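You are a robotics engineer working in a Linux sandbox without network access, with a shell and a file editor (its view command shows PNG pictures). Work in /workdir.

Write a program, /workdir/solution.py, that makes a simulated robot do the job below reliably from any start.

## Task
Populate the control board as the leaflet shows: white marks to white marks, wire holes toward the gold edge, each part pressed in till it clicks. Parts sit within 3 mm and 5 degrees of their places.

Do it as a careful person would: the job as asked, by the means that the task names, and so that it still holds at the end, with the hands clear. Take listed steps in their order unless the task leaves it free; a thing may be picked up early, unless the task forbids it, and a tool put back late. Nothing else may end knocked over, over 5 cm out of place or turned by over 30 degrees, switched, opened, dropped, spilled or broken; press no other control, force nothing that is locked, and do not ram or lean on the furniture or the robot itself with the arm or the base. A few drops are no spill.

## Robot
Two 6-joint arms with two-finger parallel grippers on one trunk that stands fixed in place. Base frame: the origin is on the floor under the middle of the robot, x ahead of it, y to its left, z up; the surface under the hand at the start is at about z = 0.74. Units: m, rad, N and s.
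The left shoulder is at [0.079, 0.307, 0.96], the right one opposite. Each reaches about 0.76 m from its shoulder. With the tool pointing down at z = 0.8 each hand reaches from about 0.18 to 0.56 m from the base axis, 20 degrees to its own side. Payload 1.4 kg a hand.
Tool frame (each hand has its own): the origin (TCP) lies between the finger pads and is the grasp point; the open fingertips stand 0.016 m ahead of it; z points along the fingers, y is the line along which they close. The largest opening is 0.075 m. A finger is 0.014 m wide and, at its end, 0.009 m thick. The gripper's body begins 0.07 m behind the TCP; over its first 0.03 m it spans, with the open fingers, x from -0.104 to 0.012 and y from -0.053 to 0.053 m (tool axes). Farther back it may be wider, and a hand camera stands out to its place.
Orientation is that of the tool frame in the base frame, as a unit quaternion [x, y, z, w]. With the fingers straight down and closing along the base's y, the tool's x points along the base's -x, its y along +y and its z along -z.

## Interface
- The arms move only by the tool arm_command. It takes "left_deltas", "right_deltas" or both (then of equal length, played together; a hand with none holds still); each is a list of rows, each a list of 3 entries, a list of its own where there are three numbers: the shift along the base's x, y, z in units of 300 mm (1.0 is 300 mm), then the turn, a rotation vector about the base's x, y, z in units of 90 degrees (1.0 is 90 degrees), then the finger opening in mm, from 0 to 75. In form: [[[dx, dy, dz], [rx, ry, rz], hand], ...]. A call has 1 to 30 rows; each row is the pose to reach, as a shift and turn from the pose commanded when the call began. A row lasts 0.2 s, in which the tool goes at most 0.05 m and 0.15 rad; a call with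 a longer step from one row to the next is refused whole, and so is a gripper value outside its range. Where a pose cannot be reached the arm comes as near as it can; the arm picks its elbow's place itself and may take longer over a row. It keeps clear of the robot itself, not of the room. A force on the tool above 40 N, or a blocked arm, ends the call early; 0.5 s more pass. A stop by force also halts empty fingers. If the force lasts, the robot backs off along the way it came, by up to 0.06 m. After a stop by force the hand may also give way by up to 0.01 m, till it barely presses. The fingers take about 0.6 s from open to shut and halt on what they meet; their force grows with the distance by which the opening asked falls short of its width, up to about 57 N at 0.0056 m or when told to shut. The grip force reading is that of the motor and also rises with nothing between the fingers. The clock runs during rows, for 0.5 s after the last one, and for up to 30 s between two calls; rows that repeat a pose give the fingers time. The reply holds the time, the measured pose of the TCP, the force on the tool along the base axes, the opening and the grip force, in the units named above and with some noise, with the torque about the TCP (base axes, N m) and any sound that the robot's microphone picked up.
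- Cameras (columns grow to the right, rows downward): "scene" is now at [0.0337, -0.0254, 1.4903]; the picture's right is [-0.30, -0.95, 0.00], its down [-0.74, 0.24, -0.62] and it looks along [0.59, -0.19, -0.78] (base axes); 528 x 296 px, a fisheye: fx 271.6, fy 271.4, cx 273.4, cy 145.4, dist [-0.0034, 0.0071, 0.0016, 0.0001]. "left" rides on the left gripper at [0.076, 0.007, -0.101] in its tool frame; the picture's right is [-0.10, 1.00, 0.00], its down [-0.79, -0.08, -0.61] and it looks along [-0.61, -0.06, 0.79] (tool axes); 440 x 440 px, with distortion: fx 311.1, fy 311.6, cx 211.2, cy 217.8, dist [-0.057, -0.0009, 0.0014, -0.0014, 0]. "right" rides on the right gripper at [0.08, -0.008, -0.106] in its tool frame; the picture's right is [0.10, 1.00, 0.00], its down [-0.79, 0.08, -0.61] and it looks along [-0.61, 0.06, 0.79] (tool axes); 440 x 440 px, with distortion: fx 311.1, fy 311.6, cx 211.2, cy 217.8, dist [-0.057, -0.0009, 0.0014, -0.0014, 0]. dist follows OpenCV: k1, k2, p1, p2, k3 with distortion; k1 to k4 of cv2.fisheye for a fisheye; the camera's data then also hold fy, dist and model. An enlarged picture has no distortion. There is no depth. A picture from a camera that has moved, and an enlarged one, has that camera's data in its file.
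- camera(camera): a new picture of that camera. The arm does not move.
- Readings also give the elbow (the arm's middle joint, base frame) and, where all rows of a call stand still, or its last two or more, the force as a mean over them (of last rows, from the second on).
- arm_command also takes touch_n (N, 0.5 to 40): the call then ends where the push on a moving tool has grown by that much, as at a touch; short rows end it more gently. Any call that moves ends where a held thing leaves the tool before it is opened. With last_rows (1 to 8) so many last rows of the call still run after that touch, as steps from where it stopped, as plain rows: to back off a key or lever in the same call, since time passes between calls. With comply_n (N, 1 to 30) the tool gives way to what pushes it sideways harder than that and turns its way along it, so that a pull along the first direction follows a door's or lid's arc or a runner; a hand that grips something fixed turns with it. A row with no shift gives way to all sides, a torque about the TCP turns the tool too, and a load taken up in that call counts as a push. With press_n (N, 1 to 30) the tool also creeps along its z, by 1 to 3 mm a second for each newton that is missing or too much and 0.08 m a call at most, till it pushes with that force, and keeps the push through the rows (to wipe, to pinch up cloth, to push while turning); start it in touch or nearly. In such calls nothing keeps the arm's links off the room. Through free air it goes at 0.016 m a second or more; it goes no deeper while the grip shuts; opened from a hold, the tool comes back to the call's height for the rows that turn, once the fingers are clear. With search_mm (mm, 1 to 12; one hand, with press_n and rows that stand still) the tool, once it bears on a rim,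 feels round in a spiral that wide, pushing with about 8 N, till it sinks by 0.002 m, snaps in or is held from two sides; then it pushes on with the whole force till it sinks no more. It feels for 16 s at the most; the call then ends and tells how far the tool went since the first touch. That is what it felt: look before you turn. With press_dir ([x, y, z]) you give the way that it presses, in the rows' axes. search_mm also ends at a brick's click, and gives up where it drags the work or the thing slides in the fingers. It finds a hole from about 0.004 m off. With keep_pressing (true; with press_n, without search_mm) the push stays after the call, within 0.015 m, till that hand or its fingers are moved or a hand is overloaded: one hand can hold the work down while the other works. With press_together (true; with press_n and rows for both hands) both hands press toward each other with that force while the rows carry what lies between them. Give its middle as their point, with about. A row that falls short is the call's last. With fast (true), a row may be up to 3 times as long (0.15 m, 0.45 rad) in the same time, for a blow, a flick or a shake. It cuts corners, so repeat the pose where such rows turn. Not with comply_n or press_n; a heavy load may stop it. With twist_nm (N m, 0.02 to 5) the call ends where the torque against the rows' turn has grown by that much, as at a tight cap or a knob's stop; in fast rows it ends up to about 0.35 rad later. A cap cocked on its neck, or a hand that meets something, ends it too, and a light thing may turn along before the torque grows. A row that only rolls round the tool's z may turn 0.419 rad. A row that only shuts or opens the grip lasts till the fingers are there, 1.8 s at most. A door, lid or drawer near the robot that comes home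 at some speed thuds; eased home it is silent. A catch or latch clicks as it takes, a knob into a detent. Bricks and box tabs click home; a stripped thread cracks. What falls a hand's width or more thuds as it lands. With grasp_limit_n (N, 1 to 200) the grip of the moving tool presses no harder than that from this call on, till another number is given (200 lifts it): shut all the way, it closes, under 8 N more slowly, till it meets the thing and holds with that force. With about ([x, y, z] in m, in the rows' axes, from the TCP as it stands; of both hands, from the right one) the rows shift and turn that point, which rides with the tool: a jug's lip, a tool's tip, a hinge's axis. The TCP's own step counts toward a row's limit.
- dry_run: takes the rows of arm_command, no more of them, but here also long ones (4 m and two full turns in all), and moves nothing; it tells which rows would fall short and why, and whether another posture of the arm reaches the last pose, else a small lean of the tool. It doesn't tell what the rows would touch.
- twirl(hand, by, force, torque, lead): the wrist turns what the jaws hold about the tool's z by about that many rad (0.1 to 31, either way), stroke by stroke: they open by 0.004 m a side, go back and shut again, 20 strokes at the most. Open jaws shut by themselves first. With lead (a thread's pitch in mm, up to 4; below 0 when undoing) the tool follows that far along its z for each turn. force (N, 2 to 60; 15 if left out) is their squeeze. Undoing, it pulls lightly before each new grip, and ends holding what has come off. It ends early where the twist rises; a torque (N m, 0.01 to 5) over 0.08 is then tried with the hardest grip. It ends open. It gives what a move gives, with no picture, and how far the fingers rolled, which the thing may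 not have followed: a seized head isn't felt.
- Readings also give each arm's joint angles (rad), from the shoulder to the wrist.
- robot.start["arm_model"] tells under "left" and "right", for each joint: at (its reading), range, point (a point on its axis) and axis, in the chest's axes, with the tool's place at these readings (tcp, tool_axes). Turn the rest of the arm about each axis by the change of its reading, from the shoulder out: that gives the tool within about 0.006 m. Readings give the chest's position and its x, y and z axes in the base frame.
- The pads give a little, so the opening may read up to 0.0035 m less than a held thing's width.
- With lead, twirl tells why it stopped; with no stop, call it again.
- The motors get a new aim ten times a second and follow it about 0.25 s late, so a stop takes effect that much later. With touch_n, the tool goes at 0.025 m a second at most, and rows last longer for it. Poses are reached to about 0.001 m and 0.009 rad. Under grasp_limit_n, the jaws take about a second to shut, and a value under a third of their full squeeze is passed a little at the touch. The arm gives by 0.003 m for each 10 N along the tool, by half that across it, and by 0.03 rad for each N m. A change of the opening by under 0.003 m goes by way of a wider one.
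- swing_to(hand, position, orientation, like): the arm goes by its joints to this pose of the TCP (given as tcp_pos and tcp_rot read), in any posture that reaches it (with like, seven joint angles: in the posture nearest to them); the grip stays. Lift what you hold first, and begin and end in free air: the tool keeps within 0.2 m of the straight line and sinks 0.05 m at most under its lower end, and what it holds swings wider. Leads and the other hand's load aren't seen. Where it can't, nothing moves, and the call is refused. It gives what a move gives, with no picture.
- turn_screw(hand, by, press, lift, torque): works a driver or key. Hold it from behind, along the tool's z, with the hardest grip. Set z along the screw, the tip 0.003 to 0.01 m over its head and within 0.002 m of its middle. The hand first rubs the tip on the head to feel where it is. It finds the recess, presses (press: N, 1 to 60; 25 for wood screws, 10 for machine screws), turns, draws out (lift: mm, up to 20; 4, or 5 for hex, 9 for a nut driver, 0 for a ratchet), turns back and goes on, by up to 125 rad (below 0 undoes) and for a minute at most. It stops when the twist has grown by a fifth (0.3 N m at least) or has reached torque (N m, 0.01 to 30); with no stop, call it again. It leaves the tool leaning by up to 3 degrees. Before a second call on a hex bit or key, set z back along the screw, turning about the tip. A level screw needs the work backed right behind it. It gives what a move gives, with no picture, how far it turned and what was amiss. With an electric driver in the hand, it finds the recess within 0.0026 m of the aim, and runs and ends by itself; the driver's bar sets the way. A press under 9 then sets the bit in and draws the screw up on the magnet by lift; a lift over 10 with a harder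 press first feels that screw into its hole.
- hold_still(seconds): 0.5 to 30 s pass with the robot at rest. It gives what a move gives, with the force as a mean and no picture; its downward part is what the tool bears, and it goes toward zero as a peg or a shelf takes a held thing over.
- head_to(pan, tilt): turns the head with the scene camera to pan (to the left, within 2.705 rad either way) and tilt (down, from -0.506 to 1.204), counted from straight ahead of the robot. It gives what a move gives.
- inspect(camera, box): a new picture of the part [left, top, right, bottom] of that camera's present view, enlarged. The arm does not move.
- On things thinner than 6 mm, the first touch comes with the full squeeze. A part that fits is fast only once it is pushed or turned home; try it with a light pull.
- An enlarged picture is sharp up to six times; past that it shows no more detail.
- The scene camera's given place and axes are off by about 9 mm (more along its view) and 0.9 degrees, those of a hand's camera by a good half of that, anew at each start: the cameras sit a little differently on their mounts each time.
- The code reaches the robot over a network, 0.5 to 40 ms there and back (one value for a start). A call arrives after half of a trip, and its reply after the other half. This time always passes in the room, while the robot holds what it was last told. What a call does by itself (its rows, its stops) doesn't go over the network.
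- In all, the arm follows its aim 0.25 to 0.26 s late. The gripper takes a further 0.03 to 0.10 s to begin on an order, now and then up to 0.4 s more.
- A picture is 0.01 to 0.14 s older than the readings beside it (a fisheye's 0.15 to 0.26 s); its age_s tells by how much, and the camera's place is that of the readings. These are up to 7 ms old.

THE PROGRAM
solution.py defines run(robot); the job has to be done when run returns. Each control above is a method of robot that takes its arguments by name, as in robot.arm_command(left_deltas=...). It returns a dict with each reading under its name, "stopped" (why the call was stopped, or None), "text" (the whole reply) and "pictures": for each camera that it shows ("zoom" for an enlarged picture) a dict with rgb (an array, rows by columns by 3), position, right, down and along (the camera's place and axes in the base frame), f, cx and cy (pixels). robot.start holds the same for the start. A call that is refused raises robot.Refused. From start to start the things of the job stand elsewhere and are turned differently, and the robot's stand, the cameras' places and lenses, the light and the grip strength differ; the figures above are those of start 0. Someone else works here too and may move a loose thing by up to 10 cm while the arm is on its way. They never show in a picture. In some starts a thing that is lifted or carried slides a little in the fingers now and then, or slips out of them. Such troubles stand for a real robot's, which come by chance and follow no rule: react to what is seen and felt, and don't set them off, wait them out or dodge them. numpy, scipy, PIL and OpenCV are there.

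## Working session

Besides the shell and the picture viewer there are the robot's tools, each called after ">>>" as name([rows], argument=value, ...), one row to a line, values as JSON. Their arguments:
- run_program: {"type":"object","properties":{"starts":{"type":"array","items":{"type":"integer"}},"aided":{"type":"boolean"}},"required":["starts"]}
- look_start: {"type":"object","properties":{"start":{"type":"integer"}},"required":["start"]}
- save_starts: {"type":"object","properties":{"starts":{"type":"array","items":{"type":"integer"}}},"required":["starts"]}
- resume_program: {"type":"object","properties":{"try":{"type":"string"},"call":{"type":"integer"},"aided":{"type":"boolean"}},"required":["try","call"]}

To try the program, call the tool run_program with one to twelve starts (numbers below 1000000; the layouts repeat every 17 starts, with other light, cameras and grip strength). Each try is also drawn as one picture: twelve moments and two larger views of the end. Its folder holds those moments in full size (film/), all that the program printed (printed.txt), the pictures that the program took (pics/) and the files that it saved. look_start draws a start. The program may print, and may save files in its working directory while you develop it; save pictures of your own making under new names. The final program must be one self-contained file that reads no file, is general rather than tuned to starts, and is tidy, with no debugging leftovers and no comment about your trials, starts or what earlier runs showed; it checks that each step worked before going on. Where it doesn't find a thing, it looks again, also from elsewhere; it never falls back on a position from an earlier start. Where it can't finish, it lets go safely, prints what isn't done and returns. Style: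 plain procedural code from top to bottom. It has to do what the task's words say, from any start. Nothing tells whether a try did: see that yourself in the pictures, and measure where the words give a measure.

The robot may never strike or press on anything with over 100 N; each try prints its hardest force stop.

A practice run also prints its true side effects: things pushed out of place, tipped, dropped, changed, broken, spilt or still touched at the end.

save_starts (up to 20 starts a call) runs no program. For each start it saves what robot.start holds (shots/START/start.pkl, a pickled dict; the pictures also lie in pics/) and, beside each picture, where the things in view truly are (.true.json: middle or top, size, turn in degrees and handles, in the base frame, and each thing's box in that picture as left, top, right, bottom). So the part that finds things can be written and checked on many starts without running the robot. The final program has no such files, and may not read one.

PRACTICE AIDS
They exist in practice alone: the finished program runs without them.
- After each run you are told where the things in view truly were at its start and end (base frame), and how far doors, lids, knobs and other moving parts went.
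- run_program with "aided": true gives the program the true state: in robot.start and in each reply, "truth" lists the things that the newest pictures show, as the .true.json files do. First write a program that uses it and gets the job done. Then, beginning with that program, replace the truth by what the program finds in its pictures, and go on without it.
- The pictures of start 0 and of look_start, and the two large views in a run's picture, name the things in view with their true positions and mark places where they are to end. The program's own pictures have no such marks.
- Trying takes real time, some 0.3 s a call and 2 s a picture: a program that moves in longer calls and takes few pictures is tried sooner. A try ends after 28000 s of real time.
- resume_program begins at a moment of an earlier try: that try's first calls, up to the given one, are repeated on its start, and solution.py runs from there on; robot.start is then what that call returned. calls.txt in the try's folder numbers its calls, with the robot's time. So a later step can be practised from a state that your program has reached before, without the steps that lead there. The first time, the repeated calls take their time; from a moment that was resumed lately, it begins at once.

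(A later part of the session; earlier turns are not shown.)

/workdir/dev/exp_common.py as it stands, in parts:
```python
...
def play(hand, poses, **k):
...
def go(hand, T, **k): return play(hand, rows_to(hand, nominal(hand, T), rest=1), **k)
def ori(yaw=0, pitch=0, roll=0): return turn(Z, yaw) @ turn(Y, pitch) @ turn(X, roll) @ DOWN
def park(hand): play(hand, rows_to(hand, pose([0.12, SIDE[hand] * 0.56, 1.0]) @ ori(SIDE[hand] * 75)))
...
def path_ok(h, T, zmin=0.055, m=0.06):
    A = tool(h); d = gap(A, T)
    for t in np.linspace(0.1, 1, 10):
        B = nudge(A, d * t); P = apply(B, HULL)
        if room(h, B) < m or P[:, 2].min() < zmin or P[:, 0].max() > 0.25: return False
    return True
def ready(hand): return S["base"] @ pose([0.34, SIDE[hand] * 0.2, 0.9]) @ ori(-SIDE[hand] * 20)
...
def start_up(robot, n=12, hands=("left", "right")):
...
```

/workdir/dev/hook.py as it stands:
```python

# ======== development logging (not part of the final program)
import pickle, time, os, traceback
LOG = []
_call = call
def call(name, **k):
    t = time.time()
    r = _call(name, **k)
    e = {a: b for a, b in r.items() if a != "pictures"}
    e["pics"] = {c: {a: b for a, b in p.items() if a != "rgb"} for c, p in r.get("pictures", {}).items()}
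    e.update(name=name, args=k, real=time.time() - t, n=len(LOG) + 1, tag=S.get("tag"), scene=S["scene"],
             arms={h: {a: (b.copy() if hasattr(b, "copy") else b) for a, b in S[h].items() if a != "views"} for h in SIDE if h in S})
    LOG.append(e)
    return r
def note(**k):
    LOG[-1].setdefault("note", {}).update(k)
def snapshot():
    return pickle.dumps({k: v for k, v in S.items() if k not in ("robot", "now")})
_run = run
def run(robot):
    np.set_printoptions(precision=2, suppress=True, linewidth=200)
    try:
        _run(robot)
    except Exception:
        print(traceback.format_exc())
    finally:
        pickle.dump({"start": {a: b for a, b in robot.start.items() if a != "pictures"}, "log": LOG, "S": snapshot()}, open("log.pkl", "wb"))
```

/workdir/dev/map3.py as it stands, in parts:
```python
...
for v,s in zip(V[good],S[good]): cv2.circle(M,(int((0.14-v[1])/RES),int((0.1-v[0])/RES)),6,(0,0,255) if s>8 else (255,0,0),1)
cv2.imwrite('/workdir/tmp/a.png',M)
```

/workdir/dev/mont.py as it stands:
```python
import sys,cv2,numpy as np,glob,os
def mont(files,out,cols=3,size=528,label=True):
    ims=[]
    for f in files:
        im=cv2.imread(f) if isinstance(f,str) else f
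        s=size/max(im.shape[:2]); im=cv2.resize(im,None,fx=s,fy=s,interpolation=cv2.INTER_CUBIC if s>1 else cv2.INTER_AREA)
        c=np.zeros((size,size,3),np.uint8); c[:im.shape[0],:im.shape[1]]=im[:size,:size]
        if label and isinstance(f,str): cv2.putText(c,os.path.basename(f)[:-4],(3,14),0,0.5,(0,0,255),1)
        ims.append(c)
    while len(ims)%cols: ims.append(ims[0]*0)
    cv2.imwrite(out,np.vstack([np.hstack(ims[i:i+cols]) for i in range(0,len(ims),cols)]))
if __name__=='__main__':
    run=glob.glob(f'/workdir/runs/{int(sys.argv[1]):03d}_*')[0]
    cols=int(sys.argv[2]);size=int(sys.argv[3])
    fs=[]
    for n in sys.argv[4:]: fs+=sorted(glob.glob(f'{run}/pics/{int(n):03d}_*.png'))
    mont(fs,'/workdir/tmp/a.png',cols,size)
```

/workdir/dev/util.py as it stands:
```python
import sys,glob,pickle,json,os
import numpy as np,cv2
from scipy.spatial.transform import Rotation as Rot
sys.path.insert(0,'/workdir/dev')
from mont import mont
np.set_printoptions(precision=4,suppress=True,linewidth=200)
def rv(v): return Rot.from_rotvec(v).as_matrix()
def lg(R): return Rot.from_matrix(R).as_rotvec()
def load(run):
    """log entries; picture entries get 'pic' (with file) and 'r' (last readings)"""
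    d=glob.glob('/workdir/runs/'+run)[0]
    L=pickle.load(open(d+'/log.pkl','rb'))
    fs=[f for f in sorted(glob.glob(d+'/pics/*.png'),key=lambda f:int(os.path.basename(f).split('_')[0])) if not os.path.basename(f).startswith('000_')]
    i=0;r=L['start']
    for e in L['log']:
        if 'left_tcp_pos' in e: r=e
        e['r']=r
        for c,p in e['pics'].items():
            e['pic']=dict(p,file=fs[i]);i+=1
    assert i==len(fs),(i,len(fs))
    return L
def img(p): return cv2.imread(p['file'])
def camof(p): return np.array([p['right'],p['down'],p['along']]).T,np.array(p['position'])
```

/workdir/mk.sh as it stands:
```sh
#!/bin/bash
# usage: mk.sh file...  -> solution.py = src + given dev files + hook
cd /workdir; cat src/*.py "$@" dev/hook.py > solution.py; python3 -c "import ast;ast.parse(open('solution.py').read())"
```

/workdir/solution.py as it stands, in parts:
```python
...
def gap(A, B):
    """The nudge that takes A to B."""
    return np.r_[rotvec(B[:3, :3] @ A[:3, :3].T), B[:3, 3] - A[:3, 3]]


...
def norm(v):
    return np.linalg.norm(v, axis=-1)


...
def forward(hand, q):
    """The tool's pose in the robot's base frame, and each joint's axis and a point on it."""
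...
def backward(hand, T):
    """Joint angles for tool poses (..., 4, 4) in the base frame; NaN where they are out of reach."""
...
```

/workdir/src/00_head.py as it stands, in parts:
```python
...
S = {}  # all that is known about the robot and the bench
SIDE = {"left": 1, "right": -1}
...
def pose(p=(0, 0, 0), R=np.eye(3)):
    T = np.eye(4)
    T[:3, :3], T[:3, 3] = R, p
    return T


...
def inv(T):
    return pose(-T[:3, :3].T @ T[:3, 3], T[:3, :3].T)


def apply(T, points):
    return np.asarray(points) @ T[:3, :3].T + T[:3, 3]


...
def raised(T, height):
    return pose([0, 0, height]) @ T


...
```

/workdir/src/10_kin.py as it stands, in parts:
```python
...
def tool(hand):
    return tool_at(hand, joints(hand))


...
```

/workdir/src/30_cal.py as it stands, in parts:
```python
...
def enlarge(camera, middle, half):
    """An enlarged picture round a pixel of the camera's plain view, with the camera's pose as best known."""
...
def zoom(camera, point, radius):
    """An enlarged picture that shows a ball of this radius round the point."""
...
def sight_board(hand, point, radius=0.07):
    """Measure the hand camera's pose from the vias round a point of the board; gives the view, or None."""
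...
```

```bash
cd /workdir; cat > dev/plot.py <<'E'
import cv2,numpy as np
COL=[(0,0,220),(0,150,0),(220,0,0),(0,140,200),(180,0,180),(120,120,0),(0,0,0)]
def plots(panels,out='/workdir/tmp/a.png',w=1400,h=170,x=None):
    ims=[]
    for name,Yv in panels:
        Yv=np.array(Yv,float); Yv=Yv.reshape(len(Yv),-1)
        im=np.full((h,w,3),255,np.uint8); lo,hi=np.nanmin(Yv),np.nanmax(Yv); 
        if hi-lo<1e-9: hi=lo+1
        st=10**np.floor(np.log10((hi-lo)/3)); st*= 5 if (hi-lo)/st>15 else 2 if (hi-lo)/st>7 else 1
        fy=lambda v:int(h-8-(v-lo)/(hi-lo)*(h-16))
        xs=np.arange(len(Yv)) if x is None else np.array(x)
        fx=lambda v:int(45+(v-xs.min())/max(1e-9,xs.max()-xs.min())*(w-55))
        for v in np.arange(np.ceil(lo/st)*st,hi,st):
            cv2.line(im,(45,fy(v)),(w,fy(v)),(150,150,150) if abs(v)<1e-9 else (225,225,225),1); cv2.putText(im,'%g'%round(v,6),(2,fy(v)+4),0,0.38,(0,0,0),1)
        for k in range(Yv.shape[1]):
            P=[(fx(a),fy(b)) for a,b in zip(xs,Yv[:,k]) if np.isfinite(b)]
            if P: cv2.polylines(im,[np.array(P)],False,COL[k%7],1,cv2.LINE_AA)
            for p in P: cv2.circle(im,p,1,COL[k%7],-1)
        cv2.putText(im,name,(50,14),0,0.5,(0,0,0),1); im[-1]=0
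        ims.append(im)
    cv2.imwrite(out,np.vstack(ims))
E
cat > dev/an2.py <<'E'
import sys
exec(open('/workdir/dev/util.py').read())
from plot import plots
L=load(sys.argv[1])
exec(open('/workdir/solution.py').read().split('# ======== dev')[0])
h=sys.argv[2] if len(sys.argv)>2 else 'left'
E=[e for e in L['log'] if 'left_tcp_pos' in e and e['tag']]
qc=np.array([backward(h,e['arms'][h]['aim']) for e in E]);q=np.array([np.delete(e[h+'_joint angles'],2) for e in E]);t=np.array([e['time'] for e in E])
P=np.array([forward(h,x)[0][:3,3] for x in q]);A=np.array([e['arms'][h]['aim'][:3,3] for e in E])
plots([('J%d'%(j+1),np.c_[qc[:,j]-qc[0,j],q[:,j]-qc[0,j]]*1e3) for j in (1,2,3)]+[('dt',np.r_[1,np.diff(t)]),('err',(P-A)*1e3),('F',[e[h+'_ft_force'] for e in E])])
E
python3 dev/an2.py 009_start15
```

```text
(no output)
```

View /workdir/tmp/a.png

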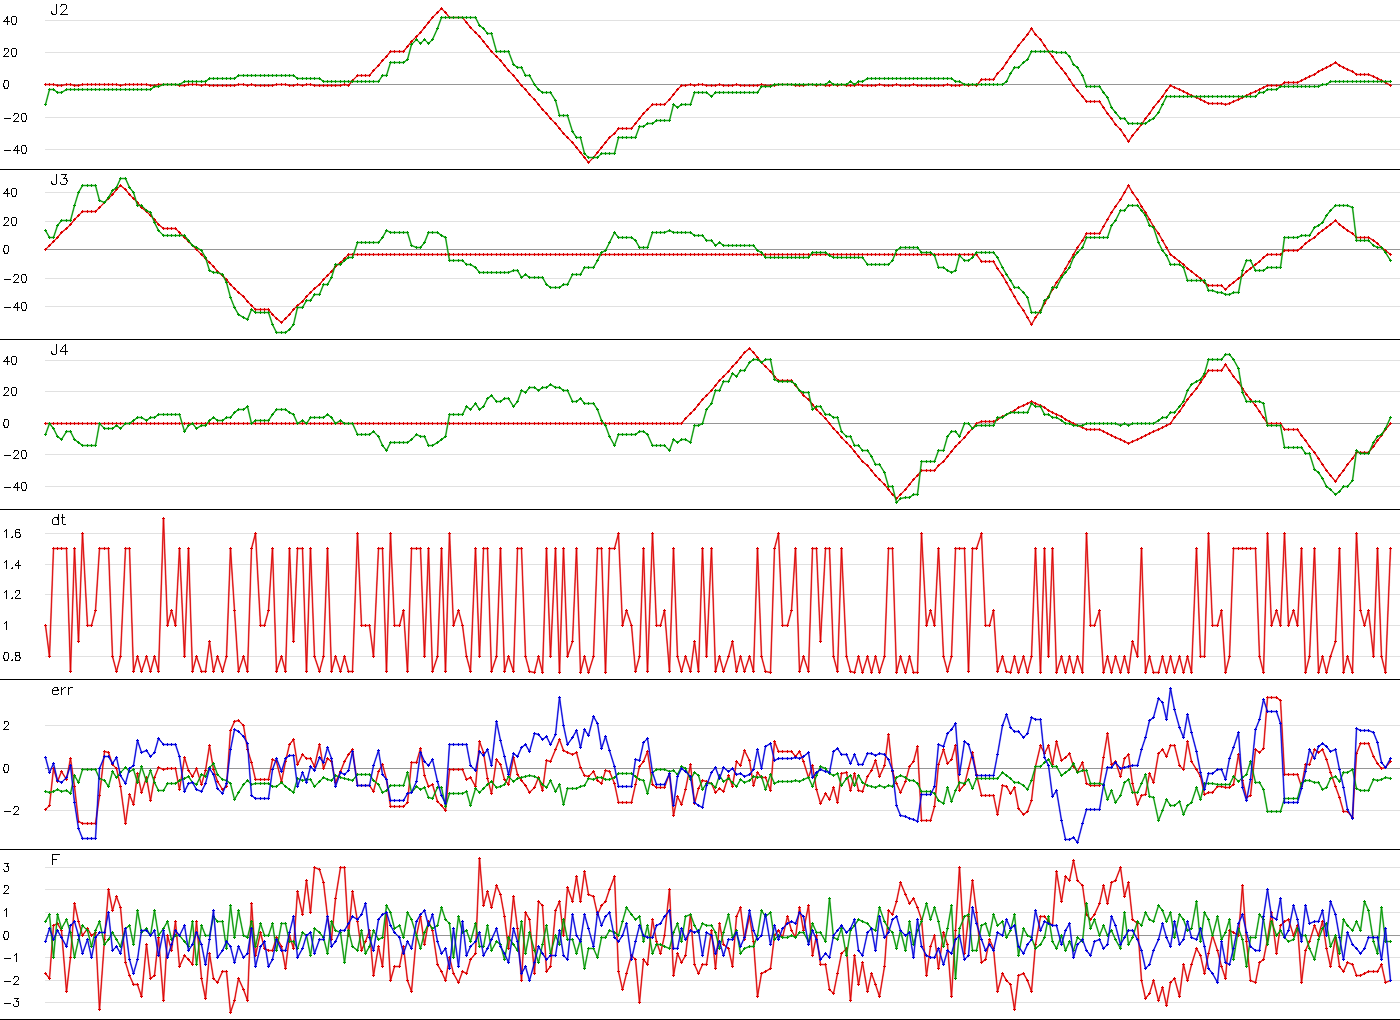

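```bash
cd /workdir; cat > dev/an3.py <<'E'
import sys
exec(open('/workdir/dev/util.py').read())
L=load(sys.argv[1])
exec(open('/workdir/solution.py').read().split('# ======== dev')[0])
np.set_printoptions(precision=1,suppress=True,linewidth=200,floatmode='fixed',sign=' ')
h='left'
E=[e for e in L['log'] if 'left_tcp_pos' in e and e['tag']]
t=E[0]['time']
for e in E[int(sys.argv[2]):int(sys.argv[3])]:
    A=e['arms'][h]['aim'];q=np.delete(e[h+'_joint angles'],2);g=gap(A,forward(h,q)[0])
    print(e['tag'],'T' if e['time']-t>1.3 else ' ',g[3:]*1e3,'%.1f'%(norm(g[3:])*1e3),g[:3]*1e3,np.array(e['left_ft_force']),np.array(e['left_ft_torque'])*100)
    t=e['time']
E
python3 dev/an3.py 009_start15 220 321; python3 - <<'E'
exec(open('/workdir/dev/util.py').read())
L=load('009_start15')
print(set(l for e in L['log'] for l in e['text'].split('\n') if not l.startswith(('left','right','time','chest','head'))))
E
```

```text
j3 T [ 0.7 -1.0  0.5] 1.3 [-0.2 -2.6 -1.5] [ 2.4 -0.7  1.2] [ 2.0 -1.0  0.0]
j3 T [-0.3 -0.5 -0.3] 0.7 [ 0.3  0.4 -0.5] [ 1.0 -0.7  0.5] [-2.0 -1.0  0.0]
x T [-1.3 -0.5 -0.3] 1.4 [ 0.3  0.4 -0.5] [-1.2  0.4 -0.2] [-2.0  0.0  1.0]
hold   [-1.3 -0.5 -0.3] 1.4 [ 0.3  0.4 -0.5] [-1.1  0.5 -0.7] [ 0.0  0.0 -2.0]
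hold   [-1.3 -0.5 -0.3] 1.4 [ 0.3  0.4 -0.5] [-0.2  0.0 -0.4] [-3.0 -3.0 -2.0]
hold   [-1.3 -0.5 -0.3] 1.4 [ 0.3  0.4 -0.5] [-0.6  0.9 -0.7] [ 1.0 -3.0 -5.0]
x   [-2.2 -0.5  0.7] 2.3 [ 0.4  1.4 -0.5] [-2.5  0.4  0.1] [-2.0 -2.0 -1.0]
x   [-0.8 -0.2  2.0] 2.2 [-0.7 -5.5 -0.5] [-1.7  0.6  0.0] [-2.0  0.0  2.0]
x   [-0.8 -0.4  2.5] 2.7 [-0.9 -6.5 -0.5] [-2.0 -0.1  0.7] [-2.0 -2.0  1.0]
x   [-1.2 -0.5  1.9] 2.3 [-0.6 -4.6 -0.5] [-2.2  0.2  0.3] [-1.0 -1.0  1.0]
x   [-0.9 -0.7  1.7] 2.0 [-0.7 -5.5 -0.5] [-3.3  0.9  0.4] [ 0.0 -3.0  3.0]
x   [-1.9 -0.7  1.7] 2.6 [-0.7 -5.5 -0.5] [-1.8 -0.9 -0.5] [ 1.0  2.0  2.0]
x   [-2.2 -0.8  1.4] 2.7 [-0.7 -5.5 -0.5] [-1.7  0.3 -0.8] [ 0.0 -4.0  1.0]
x   [-2.0 -1.0  1.6] 2.8 [-1.1 -7.5 -0.5] [-2.0  0.0 -0.4] [-1.0 -2.0  2.0]
x   [-1.5 -0.6  2.4] 2.9 [-0.9 -6.5  0.5] [-2.5 -0.1 -0.2] [ 2.0 -6.0  0.0]
x T [ 0.1  0.1  2.3] 2.3 [-1.2 -8.5  0.5] [-0.4 -0.6  1.1] [ 2.0  3.0  3.0]
x   [ 1.1  0.1  2.3] 2.5 [-1.2 -8.5  0.5] [ 0.8 -0.4  0.2] [ 0.0  2.0  4.0]
x T [ 0.7  0.3  0.5] 0.9 [-0.7 -5.6  0.5] [ 0.8 -0.1  0.6] [-2.0 -3.0  2.0]
x   [ 1.0  0.4  0.1] 1.1 [-0.4 -3.6  0.5] [ 0.6  0.8  0.5] [-2.0  1.0 -1.0]
x T [ 0.2  0.1 -1.3] 1.3 [ 0.4  1.4 -1.5] [ 0.4 -0.3  0.4] [ 3.0  0.0  3.0]
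x   [ 1.2  0.1 -1.0] 1.6 [ 0.3  0.4 -1.5] [ 2.8 -0.6  0.4] [ 3.0  2.0 -1.0]
x   [ 0.3 -0.3 -2.5] 2.5 [ 1.1  5.3 -1.5] [ 1.5  0.0 -0.4] [ 2.0  1.0  0.0]
x   [ 0.5 -0.2 -3.3] 3.4 [ 1.4  7.3 -1.5] [ 2.6 -0.7  0.2] [ 0.0  3.0  1.0]
x   [ 0.7 -0.1 -3.3] 3.4 [ 1.6  8.3 -1.5] [ 2.4 -0.3  0.5] [-3.0  5.0  0.0]
x   [ 0.1  0.2 -3.3] 3.3 [ 1.7  9.2 -1.5] [ 3.3 -0.7 -1.0] [ 1.0  3.0 -3.0]
x   [-0.2 -0.2 -3.5] 3.5 [ 2.1 11.2 -3.5] [ 2.4 -0.1 -0.4] [ 2.0  3.0  3.0]
x   [ 0.3 -0.1 -2.6] 2.6 [ 1.8  9.2 -3.5] [ 2.2 -0.3 -0.2] [ 1.0  2.0  2.0]
x T [-0.7 -0.1 -1.9] 2.1 [ 1.9 10.2 -3.5] [ 0.9  1.4 -0.7] [-2.0  3.0 -1.0]
hold   [-0.8 -0.7 -1.9] 2.2 [ 1.9 10.2 -5.5] [ 0.7  0.3 -0.9] [ 1.0  1.0 -2.0]
hold   [-0.8 -0.7 -1.9] 2.2 [ 1.9 10.2 -5.5] [ 0.9  0.7 -0.3] [ 3.0  1.0 -3.0]
hold   [-0.8 -0.7 -1.9] 2.2 [ 1.9 10.2 -5.5] [ 1.4  0.0 -0.2] [ 0.0 -1.0 -4.0]
x   [ 0.5 -0.8 -0.8] 1.2 [ 1.3  6.3 -5.5] [ 2.2  0.4 -0.6] [-3.0 -3.0 -7.0]
x   [ 1.6 -1.5  0.0] 2.2 [ 0.8  3.3 -5.5] [ 1.4  0.0 -0.4] [-2.0  0.0 -5.0]
x   [ 0.2 -1.1  0.0] 1.1 [ 1.3  6.3 -5.5] [ 2.3  0.2  0.8] [ 0.0  1.0 -1.0]
x   [ 0.3 -1.6  0.3] 1.7 [ 1.3  6.3 -5.5] [ 2.4 -0.2  0.4] [-2.0  2.0 -2.0]
x   [-0.4 -1.3  0.0] 1.4 [ 1.6  8.2 -5.5] [ 3.0 -0.6 -0.4] [-2.0  1.0 -3.0]
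x   [ 0.5 -0.7  0.0] 0.8 [ 1.8  9.2 -3.5] [ 1.7  1.0 -0.1] [ 1.0  1.0 -2.0]
x   [ 0.6 -0.5  0.1] 0.8 [ 1.8  9.2 -3.5] [ 2.3 -0.4  0.2] [-1.0 -1.0  1.0]
x   [-0.7 -1.2  0.1] 1.4 [ 2.0 10.2 -3.5] [ 0.7 -0.1  0.2] [ 1.0  2.0 -4.0]
x   [-1.7 -1.2  0.1] 2.1 [ 2.0 10.2 -3.5] [ 0.5  0.6 -0.2] [-1.0  1.0 -2.0]
x T [-1.3 -0.7  0.9] 1.7 [ 1.3  6.3 -3.5] [-2.0  0.4 -0.7] [ 2.0  0.0  0.0]
x   [-1.2 -0.3  1.4] 1.9 [ 0.8  3.3 -1.5] [-2.8  1.0 -1.5] [ 1.0 -4.0  0.0]
x   [-0.2 -1.3  2.2] 2.6 [-0.1 -1.6 -1.5] [-2.6  0.7 -1.3] [ 2.0  0.0 -1.0]
x   [-0.7 -1.4  2.3] 2.8 [-0.2 -2.6 -3.5] [-2.0  0.6 -0.7] [ 0.0  1.0  0.0]
x   [ 0.7 -2.5  3.3] 4.1 [-0.9 -6.5 -3.5] [-2.9  1.3 -0.2] [ 0.0  2.0  0.0]
x   [ 0.9 -2.0  3.1] 3.8 [-0.8 -5.5 -3.5] [-2.3  1.1  0.5] [ 0.0  0.0  0.0]
x   [ 0.5 -1.5  2.3] 2.7 [-0.4 -3.6 -1.5] [-3.1  0.6 -0.1] [-1.0 -4.0  3.0]
x   [ 1.1 -1.7  3.7] 4.3 [-1.1 -7.5 -1.5] [-2.1  1.0 -0.5] [-1.0 -1.0  0.0]
z   [ 1.1 -1.7  2.7] 3.4 [-1.1 -7.5 -1.5] [-1.9 -0.1  0.6] [-1.0 -4.0  0.0]
z   [ 0.1 -1.6  1.9] 2.5 [-0.4 -3.6 -1.5] [-2.7  0.9 -0.4] [-3.0  1.0  3.0]
z   [-0.0 -2.2  1.4] 2.6 [-0.2 -2.6 -3.5] [-1.3  0.7 -0.2] [ 3.0  0.0  2.0]
z   [ 1.3 -1.8  2.5] 3.3 [-0.6 -4.6 -1.5] [-2.0  0.2  0.6] [-2.0 -3.0  0.0]
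z   [ 0.3 -1.6  1.7] 2.3 [ 0.1 -0.6 -1.5] [-1.3  0.3 -0.1] [-1.0  0.0  1.0]
z T [-0.1 -0.9  0.8] 1.2 [ 0.4  1.4  0.5] [-0.6  1.5 -0.2] [-1.0  1.0  2.0]
z   [-0.4 -1.5 -0.2] 1.5 [ 0.6  2.3 -1.5] [-0.9 -0.3  0.3] [-3.0  1.0  0.0]
z   [-1.2 -0.7 -1.0] 1.8 [ 1.3  6.3  0.5] [-1.7  1.0 -0.5] [-3.0  1.0 -1.0]
z T [-1.2 -0.7 -0.3] 1.4 [ 1.6  8.3  0.5] [-0.8  0.7 -1.5] [-3.0 -1.0  1.0]
hold   [-1.2 -0.7 -0.3] 1.4 [ 1.6  8.3  0.5] [ 0.0  0.0 -1.7] [ 2.0 -1.0  3.0]
hold   [-0.8 -0.8 -0.1] 1.2 [ 1.4  7.3  0.5] [-0.7  0.8 -2.1] [-2.0 -2.0  1.0]
hold   [-0.8 -0.8 -0.1] 1.2 [ 1.4  7.3  0.5] [-1.4 -0.2 -0.3] [ 3.0 -4.0 -2.0]
z   [-0.9 -0.8 -0.5] 1.3 [ 1.6  8.3  0.5] [-1.9  0.1 -1.2] [-1.0  0.0  0.0]
z   [-0.9 -0.8  0.5] 1.3 [ 1.6  8.3  0.5] [ 0.2  0.7 -1.3] [ 2.0 -4.0 -1.0]
z T [-0.8 -0.4  0.9] 1.3 [ 1.4  7.3 -0.5] [ 0.1 -1.1 -0.6] [-1.0  2.0 -1.0]
z T [ 0.6 -0.6  1.7] 1.9 [ 0.4  1.4 -0.5] [ 0.0  0.3  0.5] [-1.0  1.0  0.0]
z T [-0.6 -0.4 -0.9] 1.2 [ 0.4  1.4 -0.5] [ 2.2 -0.2  0.9] [ 0.0  4.0  2.0]
z T [-1.4 -0.3 -1.5] 2.1 [ 0.6  2.3 -0.5] [-0.3 -1.4  0.1] [-2.0  3.0  2.0]
z T [-1.3  0.3 -0.5] 1.4 [ 0.6  2.3  1.5] [-2.0 -0.1 -0.5] [ 3.0  3.0  2.0]
z T [ 0.9 -0.7  1.8] 2.1 [-0.6 -4.6 -0.5] [-2.1 -0.1 -0.7] [ 2.0 -2.0  0.0]
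z   [ 0.7 -0.7  2.3] 2.5 [-0.2 -2.6 -0.5] [-1.2  0.9 -0.7] [ 1.0  1.0  4.0]
z   [ 0.9 -1.0  3.2] 3.5 [-0.4 -3.6 -1.5] [-1.1  0.7  0.8] [-2.0 -2.0 -1.0]
z T [ 3.3 -2.0  2.7] 4.7 [ -2.1 -13.4  -3.5] [-0.2 -0.4  2.0] [-1.0  4.0 -2.0]
hold   [ 3.3 -2.0  2.7] 4.7 [ -2.1 -13.4  -3.5] [ 1.0  0.6  0.8] [ 0.0 -1.0 -1.0]
hold   [ 3.3 -2.0  2.7] 4.7 [ -2.1 -13.4  -3.5] [-0.8  0.0  0.7] [ 1.0  1.0 -5.0]
hold   [ 3.2 -2.0  2.1] 4.3 [ -1.8 -11.5  -3.5] [ 0.4  0.2  1.6] [-1.0  4.0 -3.0]
z T [-0.3 -1.4 -1.6] 2.1 [-0.6 -4.6 -3.5] [ 0.6 -0.1 -0.1] [ 2.0  5.0  1.0]
hold   [-0.3 -1.4 -1.6] 2.1 [-0.6 -4.6 -3.5] [ 0.7 -0.3  0.2] [-1.0  2.0 -2.0]
hold   [-0.3 -1.4 -1.6] 2.1 [-0.6 -4.6 -3.5] [ 0.0 -0.2  1.3] [-1.0 -2.0  0.0]
hold   [-0.3 -1.4 -1.6] 2.1 [-0.6 -4.6 -3.5] [ 0.4  0.3  0.7] [-1.0  4.0 -2.0]
z T [-0.8 -0.7 -1.0] 1.5 [-0.2 -2.6 -1.5] [-2.1  0.0 -0.3] [ 0.0 -4.0 -2.0]
z   [ 0.2 -0.6 -0.1] 0.6 [-0.9 -6.5 -0.5] [-0.7  0.0  1.3] [ 1.0  4.0  0.0]
z   [ 0.2 -0.6  0.9] 1.0 [-0.9 -6.5 -0.5] [-0.3 -0.6  0.5] [ 0.0  2.0  3.0]
z T [ 0.9 -0.7  0.5] 1.2 [ -1.7 -11.5  -0.5] [ 0.4 -1.1  0.6] [-2.0  6.0  1.0]
z   [ 0.7 -0.7  1.0] 1.4 [ -1.7 -11.5  -0.5] [ 0.0 -0.2  0.6] [-1.0  3.0  5.0]
z   [ 0.9 -1.0  1.2] 1.8 [ -1.9 -12.4  -1.5] [ 0.6  0.3  1.1] [ 0.0 -1.0  0.0]
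z   [ 0.4 -0.9  1.0] 1.4 [ -1.9 -12.4  -1.5] [-0.6  0.5  0.0] [-1.0 -1.0 -1.0]
z   [-0.2 -0.5  0.8] 0.9 [-1.4 -9.5 -0.5] [-1.4 -0.5  1.5] [-4.0  0.0 -3.0]
z   [-0.8 -0.4  0.9] 1.3 [-1.2 -8.5 -0.5] [-0.1  0.0  0.9] [-1.0  4.0  1.0]
z T [-1.4 -0.6 -0.0] 1.5 [-0.9 -6.5 -1.5] [-1.4 -0.8 -0.1] [ 1.0  2.0 -1.0]
z   [-2.0 -0.2 -0.9] 2.2 [-0.4 -3.6 -0.5] [-1.6  0.7 -1.1] [-2.0 -3.0  0.0]
z   [-2.0 -0.2 -1.9] 2.8 [-0.4 -3.6 -0.5] [-1.2  0.4  0.1] [ 2.0 -3.0  1.0]
z   [-2.3 -0.1 -2.4] 3.3 [-0.1 -1.6 -2.5] [-1.3  0.2 -0.4] [-2.0 -1.0  1.0]
z T [ 0.7 -1.0  1.9] 2.2 [-0.7 -5.5 -1.5] [-1.8  0.6 -0.6] [-1.0 -2.0  0.0]
hold   [ 1.2 -1.0  1.8] 2.4 [-1.1 -7.5 -1.5] [-1.8  0.2 -0.8] [-2.0 -4.0  0.0]
hold   [ 1.2 -1.0  1.8] 2.4 [-1.1 -7.5 -1.5] [-1.7  1.5 -0.6] [-1.0 -2.0 -2.0]
hold   [ 1.2 -1.0  1.8] 2.4 [-1.1 -7.5 -1.5] [-1.6  1.1 -0.1] [-1.0 -2.0  2.0]
z   [ 0.5 -0.5  1.7] 1.8 [-0.4 -3.6 -2.5] [-1.6 -0.3 -0.1] [-1.0 -3.0  0.0]
z T [ 0.2 -0.6  1.2] 1.4 [-0.1 -1.6 -0.5] [-1.6 -0.8 -0.1] [ 2.0 -1.0  3.0]
z   [-0.0 -0.5  0.3] 0.6 [ 0.1 -0.6 -0.5] [-1.3  1.2 -1.1] [-2.0 -2.0  1.0]
z   [ 0.0 -0.4  0.0] 0.5 [ 0.3  0.4 -2.5] [-2.1 -0.3  0.3] [ 1.0 -1.0  1.0]
z T [ 0.3 -0.5  0.5] 0.8 [ 0.4  1.4 -2.5] [-2.0 -0.3 -2.0] [-2.0  0.0  0.0]
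set()
```

View /workdir/runs/009_start15/film.png

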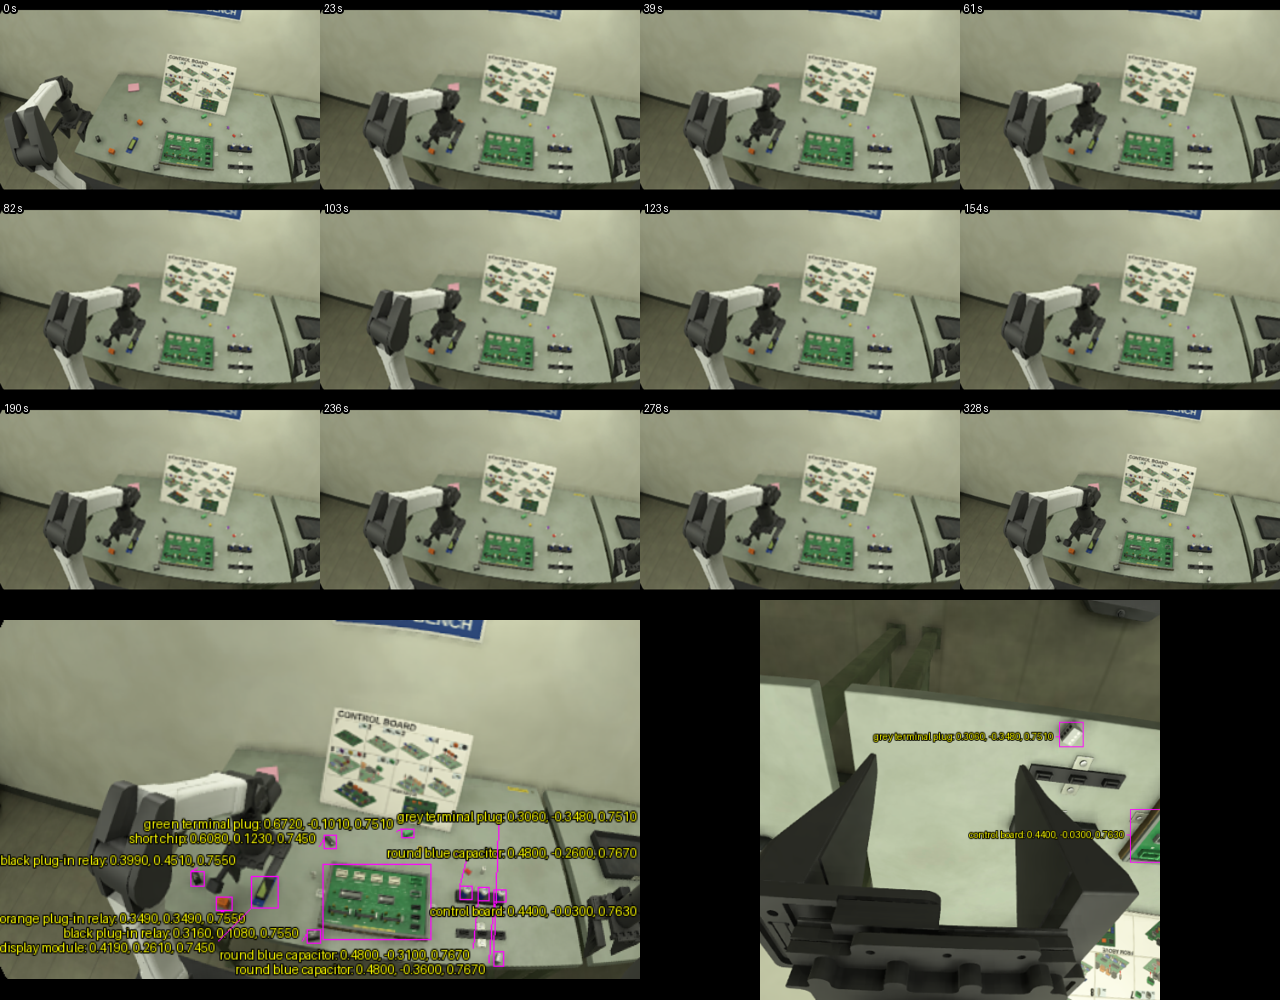

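```bash
cd /workdir; python3 - <<'E'
exec(open('/workdir/dev/util.py').read())
L=load('005_start0')
for e in L['log']:
    if 'truth' in e and e['name']=='inspect':
        print([t['name'] for t in e['truth']]); 
print([t for e in L['log'] if 'truth' in e for t in e['truth'] if 'board' in t['name']][0])
print(L['start'].keys())
E
```

```text
['long chip', 'short chip', 'round blue capacitor', 'round blue capacitor', 'round blue capacitor', 'black plug-in relay', 'orange plug-in relay', 'orange plug-in relay', 'black plug-in relay', 'red plug-in fuse', 'yellow plug-in fuse', 'purple plug-in fuse', 'green terminal plug', 'grey terminal plug', 'white spacer', 'white spacer']
['long chip', 'short chip', 'round blue capacitor', 'round blue capacitor', 'round blue capacitor', 'black plug-in relay', 'orange plug-in relay', 'orange plug-in relay', 'black plug-in relay', 'red plug-in fuse', 'yellow plug-in fuse', 'purple plug-in fuse', 'green terminal plug', 'grey terminal plug', 'white spacer', 'display module']
['long chip', 'short chip', 'round blue capacitor', 'round blue capacitor', 'round blue capacitor', 'black plug-in relay', 'orange plug-in relay', 'orange plug-in relay', 'black plug-in relay', 'red plug-in fuse', 'yellow plug-in fuse', 'purple plug-in fuse', 'green terminal plug', 'grey terminal plug', 'white spacer', 'display module']
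['long chip', 'short chip', 'round blue capacitor', 'round blue capacitor', 'round blue capacitor', 'black plug-in relay', 'orange plug-in relay', 'orange plug-in relay', 'black plug-in relay', 'red plug-in fuse', 'yellow plug-in fuse', 'purple plug-in fuse', 'green terminal plug', 'grey terminal plug', 'white spacer', 'display module']
['long chip', 'short chip', 'round blue capacitor', 'round blue capacitor', 'round blue capacitor', 'black plug-in relay', 'orange plug-in relay', 'orange plug-in relay', 'black plug-in relay', 'red plug-in fuse', 'yellow plug-in fuse', 'purple plug-in fuse', 'green terminal plug', 'grey terminal plug', 'white spacer', 'display module']
['long chip', 'short chip', 'round blue capacitor', 'round blue capacitor', 'round blue capacitor', 'black plug-in relay', 'orange plug-in relay', 'orange plug-in relay', 'black plug-in relay', 'red plug-in fuse', 'yellow plug-in fuse', 'purple plug-in fuse', 'green terminal plug', 'grey terminal plug', 'white spacer', 'display module']
['long chip', 'short chip', 'round blue capacitor', 'round blue capacitor', 'round blue capacitor', 'black plug-in relay', 'orange plug-in relay', 'orange plug-in relay', 'black plug-in relay', 'red plug-in fuse', 'yellow plug-in fuse', 'purple plug-in fuse', 'green terminal plug', 'grey terminal plug', 'white spacer', 'display module']
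['long chip', 'short chip', 'round blue capacitor', 'round blue capacitor', 'round blue capacitor', 'black plug-in relay', 'orange plug-in relay', 'orange plug-in relay', 'black plug-in relay', 'red plug-in fuse', 'yellow plug-in fuse', 'purple plug-in fuse', 'green terminal plug', 'grey terminal plug', 'white spacer', 'white spacer']
['long chip', 'short chip', 'round blue capacitor', 'round blue capacitor', 'round blue capacitor', 'black plug-in relay', 'orange plug-in relay', 'orange plug-in relay', 'black plug-in relay', 'red plug-in fuse', 'yellow plug-in fuse', 'purple plug-in fuse', 'green terminal plug', 'grey terminal plug', 'white spacer', 'display module']
['long chip', 'short chip', 'round blue capacitor', 'round blue capacitor', 'round blue capacitor', 'black plug-in relay', 'orange plug-in relay', 'orange plug-in relay', 'black plug-in relay', 'red plug-in fuse', 'yellow plug-in fuse', 'purple plug-in fuse', 'green terminal plug', 'grey terminal plug', 'white spacer', 'white spacer']Traceback (most recent call last):
  File "<stdin>", line 6, in <module>
IndexError: list index out of range
```

```bash
cd /workdir; cat > dev/exp3.py <<'E'
SOCK = {"K1": (62, 101), "K2": (62, 55), "K3": (62, 8), "K4": (62, -39), "J6": (66, -96), "J4": (26, -96), "F1": (-12, -99), "F2": (-39, -99), "F3": (-66, -99), "U1": (0, 68), "U2": (0, -22), "P1": (0, 110), "P2": (0, 26), "C1": (-52, 88), "C2": (-52, 24), "C3": (-52, -40)}
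def visible(h, P, r):
    e = inv(tool(h) @ S[h]["mount"]); d = apply(e, P); u = d[:2] / d[2] * 311 + [211, 218]
    return d[2] > 0 and 30 < u[0] < 410 and 30 < u[1] and (u[1] < 140 or (u[1] < 235 and 160 < u[0] < 290)) and norm(d) < r
def run(robot):
    start_up(robot, n=8)
    truth = {}
    for e in LOG:
        for t in e.get("truth", []): truth[(t["name"], round(t["centre"][0], 2), round(t["centre"][1], 2))] = t
    for h, spots in (("left", [(40, 90), (-30, 70), (30, 10)]), ("right", [(45, -80), (-40, -80), (-25, -30)])):
        go(h, ready(h))
        for sp in spots:
            P = np.r_[sp, 0] * 1e-3
            for yaw, pitch in ((0, 0), (0, -25), (-SIDE[h] * 90, 0), (-SIDE[h] * 130, 0), (SIDE[h] * 60, 0), (-SIDE[h] * 45, 15)):
                R = ori(yaw, pitch); look = R[:3, :3] @ np.array([-0.72, 0, 0.7])
                T = pose(P - look * 0.2 - R[:3, :3] @ S[h]["mount"][:3, 3]) @ R
                T[2, 3] = max(T[2, 3], 0.05)
                if not path_ok(h, T, 0.028): continue
                go(h, T)
                S["tag"] = "reg"
                v = sight_board(h, P * 0.6, 0.08)
                if v is None: continue
                corr = v["T"] @ inv(v["given"])
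                for k, s in SOCK.items():
                    Q = np.r_[s, 6] * 1e-3
                    if norm(Q - P) < 0.06 and visible(h, Q, 0.25):
                        S["tag"] = k
                        w = zoom(h, Q, 0.036 if k[0] in "UC" else 0.024)
                        note(T=v["T"] @ inv(v["given"]) @ w["given"])
        S["tag"] = None
        go(h, ready(h))
        for t in truth.values():
            P = apply(S["base"], t["centre"])
            if P[1] * SIDE[h] < 0 or "board" in t["name"]: continue
            go(h, raised(tool(h), max(0, 0.1 - tool(h)[2, 3])))
            for yaw, pitch in ((0, 0), (0, -35), (-SIDE[h] * 100, 0), (-SIDE[h] * 140, 10), (SIDE[h] * 60, 0), (SIDE[h] * 20, 20)):
                R = ori(yaw, pitch); look = R[:3, :3] @ np.array([-0.72, 0, 0.7])
                T = pose(P - look * 0.2 - R[:3, :3] @ S[h]["mount"][:3, 3]) @ R
                T[2, 3] = max(T[2, 3], 0.062)
                if not path_ok(h, T, 0.04): continue
                S["tag"] = None
                go(h, T)
                S["tag"] = t["name"]
                w = zoom(h, P, 0.008 + 0.6 * max(t["size"]))
                note(T=w["T"], thing=t, base=S["base"])
        S["tag"] = None
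        go(h, raised(tool(h), max(0, 0.1 - tool(h)[2, 3])))
        go(h, ready(h))
        for o in (75, 50, 30, 16, 6, 0):
            S[h]["opening"] = o; play(h, [S[h]["aim"]] * 4)
            S["tag"] = "fingers"
            enlarge(h, np.array([220, 220]), 220); note(hand=h)
            enlarge(h, np.array([220, 190]), 130 if o > 30 else 60); note(hand=h)
        S[h]["opening"] = 75; S["tag"] = None
        park(h)
E
./mk.sh dev/exp_common.py dev/exp3.py; python3 - <<'E'
import json,glob
for s in range(17):
    T={}
    for f in glob.glob(f'/workdir/shots/{s}/pics/*.true.json'):
        for t in json.load(open(f))['things']: T[t['name'],tuple(t['centre'])]=t
    print(s,len(T),max(t['centre'][0] for t in T.values()),[t['centre'] for t in T.values() if 'board' in t['name']])
E
```

```text
0 16 0.598 []
1 16 0.624 []
2 16 0.664 []
3 16 0.662 []
4 16 0.642 []
5 16 0.617 []
6 16 0.545 []
7 13 0.634 [[0.44, -0.03, 0.763]]
8 15 0.654 [[0.49, 0.12, 0.763]]
9 16 0.665 []
10 15 0.59 []
11 16 0.574 []
12 16 0.589 []
13 16 0.605 []
14 16 0.614 []
15 13 0.672 []
16 16 0.647 []
```

>>> run_program(starts=[0,10], aided=true)

```text
start 0: the program ran to its end; ended at 393 s after 332 calls; force stops 0; side effects: none; picture: runs/010_start0/film.png
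truly, at the start (base frame, m): long chip middle [0.458, 0.138, 0.745], turned -133.0 degrees; short chip middle [0.516, 0.279, 0.745], turned 51.0 degrees; round blue capacitor middle [0.43, -0.26, 0.767], turned -144.0 degrees; round blue capacitor middle [0.43, -0.31, 0.767], turned -144.0 degrees; round blue capacitor middle [0.43, -0.36, 0.767], turned -144.0 degrees; black plug-in relay middle [0.598, 0.236, 0.755], turned 19.0 degrees; orange plug-in relay middle [0.397, 0.422, 0.755], turned -130.0 degrees; orange plug-in relay middle [0.551, 0.113, 0.755], turned -134.0 degrees; black plug-in relay middle [0.273, 0.051, 0.755], turned -54.0 degrees; red plug-in fuse middle [0.354, -0.254, 0.743], turned -169.0 degrees; yellow plug-in fuse middle [0.279, -0.006, 0.743], turned -101.0 degrees; purple plug-in fuse middle [0.277, -0.253, 0.743], turned -62.0 degrees; green terminal plug middle [0.371, -0.435, 0.751], turned -12.0 degrees; grey terminal plug middle [0.556, -0.238, 0.751], turned -143.0 degrees; white spacer middle [0.35, -0.214, 0.754], turned -135.0 degrees; display module middle [0.421, 0.218, 0.745], turned 164.0 degrees
truly, at the end (base frame, m): long chip middle [0.458, 0.138, 0.745], turned -133.0 degrees; short chip middle [0.516, 0.279, 0.745], turned 51.0 degrees; round blue capacitor middle [0.43, -0.26, 0.767], turned -144.0 degrees; round blue capacitor middle [0.43, -0.31, 0.767], turned -144.0 degrees; round blue capacitor middle [0.43, -0.36, 0.767], turned -144.0 degrees; black plug-in relay middle [0.598, 0.236, 0.755], turned 19.0 degrees; orange plug-in relay middle [0.397, 0.422, 0.755], turned -130.0 degrees; orange plug-in relay middle [0.551, 0.113, 0.755], turned -134.0 degrees; black plug-in relay middle [0.273,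 0.051, 0.755], turned -54.0 degrees; purple plug-in fuse middle [0.277, -0.253, 0.743], turned -62.0 degrees; green terminal plug middle [0.371, -0.435, 0.751], turned -12.0 degrees; grey terminal plug middle [0.556, -0.238, 0.751], turned -143.0 degrees; white spacer middle [0.35, -0.214, 0.754], turned -135.0 degrees; display module middle [0.421, 0.218, 0.745], turned 164.0 degrees
left [ 0.24  0.21  0.32 -0.52  1.22  0.71  0.04  0.31 -0.01] [ 11.45  -1.08 -16.2    4.08   3.19   1.49]
right [-0.01 -0.11  0.11 -2.86  0.31  0.93 -0.03  0.36  0.06] [ 0.16 -0.51 -1.13 -7.51  1.7   0.36]
!! 136 None ["left hand out of reach, approached as far as the arm can: row 5 (row 5: the arm would meet the robot's body; short by 0.001 m and 0.052 rad)"]
!! 274 stopped in row 5 (right hand): the arm was blocked (arm near the robot's body); the commanded pose is now the measured one []
!! 298 None ['right hand out of reach, approached as far as the arm can: row 1 (row 1: joint 4 at its end (1 is at the shoulder); short by 0.01 m and 0.0 rad)']

start 10: the program ran to its end; ended at 351 s after 298 calls; force stops 0; side effects: none; picture: runs/010_start10/film.png
truly, at the start (base frame, m): long chip middle [0.42, 0.369, 0.745], turned 167.0 degrees; short chip middle [0.358, 0.446, 0.745], turned -83.0 degrees; round blue capacitor middle [0.48, -0.16, 0.767], turned -144.0 degrees; round blue capacitor middle [0.48, -0.21, 0.767], turned -144.0 degrees; round blue capacitor middle [0.48, -0.26, 0.767], turned -144.0 degrees; black plug-in relay middle [0.543, 0.367, 0.755], turned 35.0 degrees; orange plug-in relay middle [0.32, 0.144, 0.755], turned 29.0 degrees; orange plug-in relay middle [0.574, 0.068, 0.755], turned -37.0 degrees; black plug-in relay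 middle [0.46, 0.311, 0.755], turned 154.0 degrees; red plug-in fuse middle [0.338, -0.246, 0.743], turned 157.0 degrees; yellow plug-in fuse middle [0.544, -0.166, 0.743], turned 15.0 degrees; green terminal plug middle [0.343, -0.317, 0.751], turned 101.0 degrees; white spacer middle [0.553, -0.086, 0.754], turned -7.0 degrees; white spacer middle [0.59, -0.046, 0.754], turned -18.0 degrees; display module middle [0.575, 0.214, 0.745], turned 61.0 degrees
truly, at the end (base frame, m): long chip middle [0.42, 0.369, 0.745], turned 167.0 degrees; short chip middle [0.358, 0.446, 0.745], turned -83.0 degrees; round blue capacitor middle [0.48, -0.16, 0.767], turned -144.0 degrees; round blue capacitor middle [0.48, -0.21, 0.767], turned -144.0 degrees; round blue capacitor middle [0.48, -0.26, 0.767], turned -144.0 degrees; black plug-in relay middle [0.543, 0.367, 0.755], turned 35.0 degrees; orange plug-in relay middle [0.32, 0.144, 0.755], turned 29.0 degrees; orange plug-in relay middle [0.574, 0.068, 0.755], turned -37.0 degrees; black plug-in relay middle [0.46, 0.311, 0.755], turned 154.0 degrees; green terminal plug middle [0.343, -0.317, 0.751], turned 101.0 degrees; display module middle [0.575, 0.214, 0.745], turned 61.0 degrees
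left [ 0.37 -0.06  0.36  3.49  1.54  3.98  0.33 -0.34 -0.26] [ 0.41  1.58 -5.   14.66 -8.63 -1.4 ]
right [-0.56  0.49 -0.06 -0.25 -1.76  0.16  0.36 -0.52  0.01] [ -1.8    0.31   5.36  -2.32 -14.66   1.03]
!! 127 stopped in row 6 (left hand): the arm was blocked (arm near the robot's body); the commanded pose is now the measured one []
!! 245 None ["right hand out of reach, approached as far as the arm can: row 5 (row 5: the arm would meet the robot's body; short by 0.001 m and 0.087 rad)"]
```

```bash
cd /workdir; cat > dev/show.py <<'E'
import sys
exec(open('/workdir/dev/util.py').read())
def pick(run,tag,idx=None):
    L=load(run); E=[e for e in L['log'] if 'pic' in e and e['tag'] and tag in e['tag']]
    return [E[i] for i in idx if i<len(E)] if idx is not None else E
if __name__=='__main__':
    fs=[]
    for a in sys.argv[4:]:
        tag,_,idx=a.partition(':')
        E=pick(sys.argv[1],tag,[int(i) for i in idx.split(',')] if idx else None); print(tag,len(E))
        fs+=[e['pic']['file'] for e in E]
    mont(fs,'/workdir/tmp/a.png',int(sys.argv[2]),int(sys.argv[3]))
E
python3 dev/show.py 010_start0 4 380 K1:0,1,2 J6:0,1,2 J4:0,2 F2:0,1,2,3
```

```text
K1 3
J6 2
J4 2
F2 3
```

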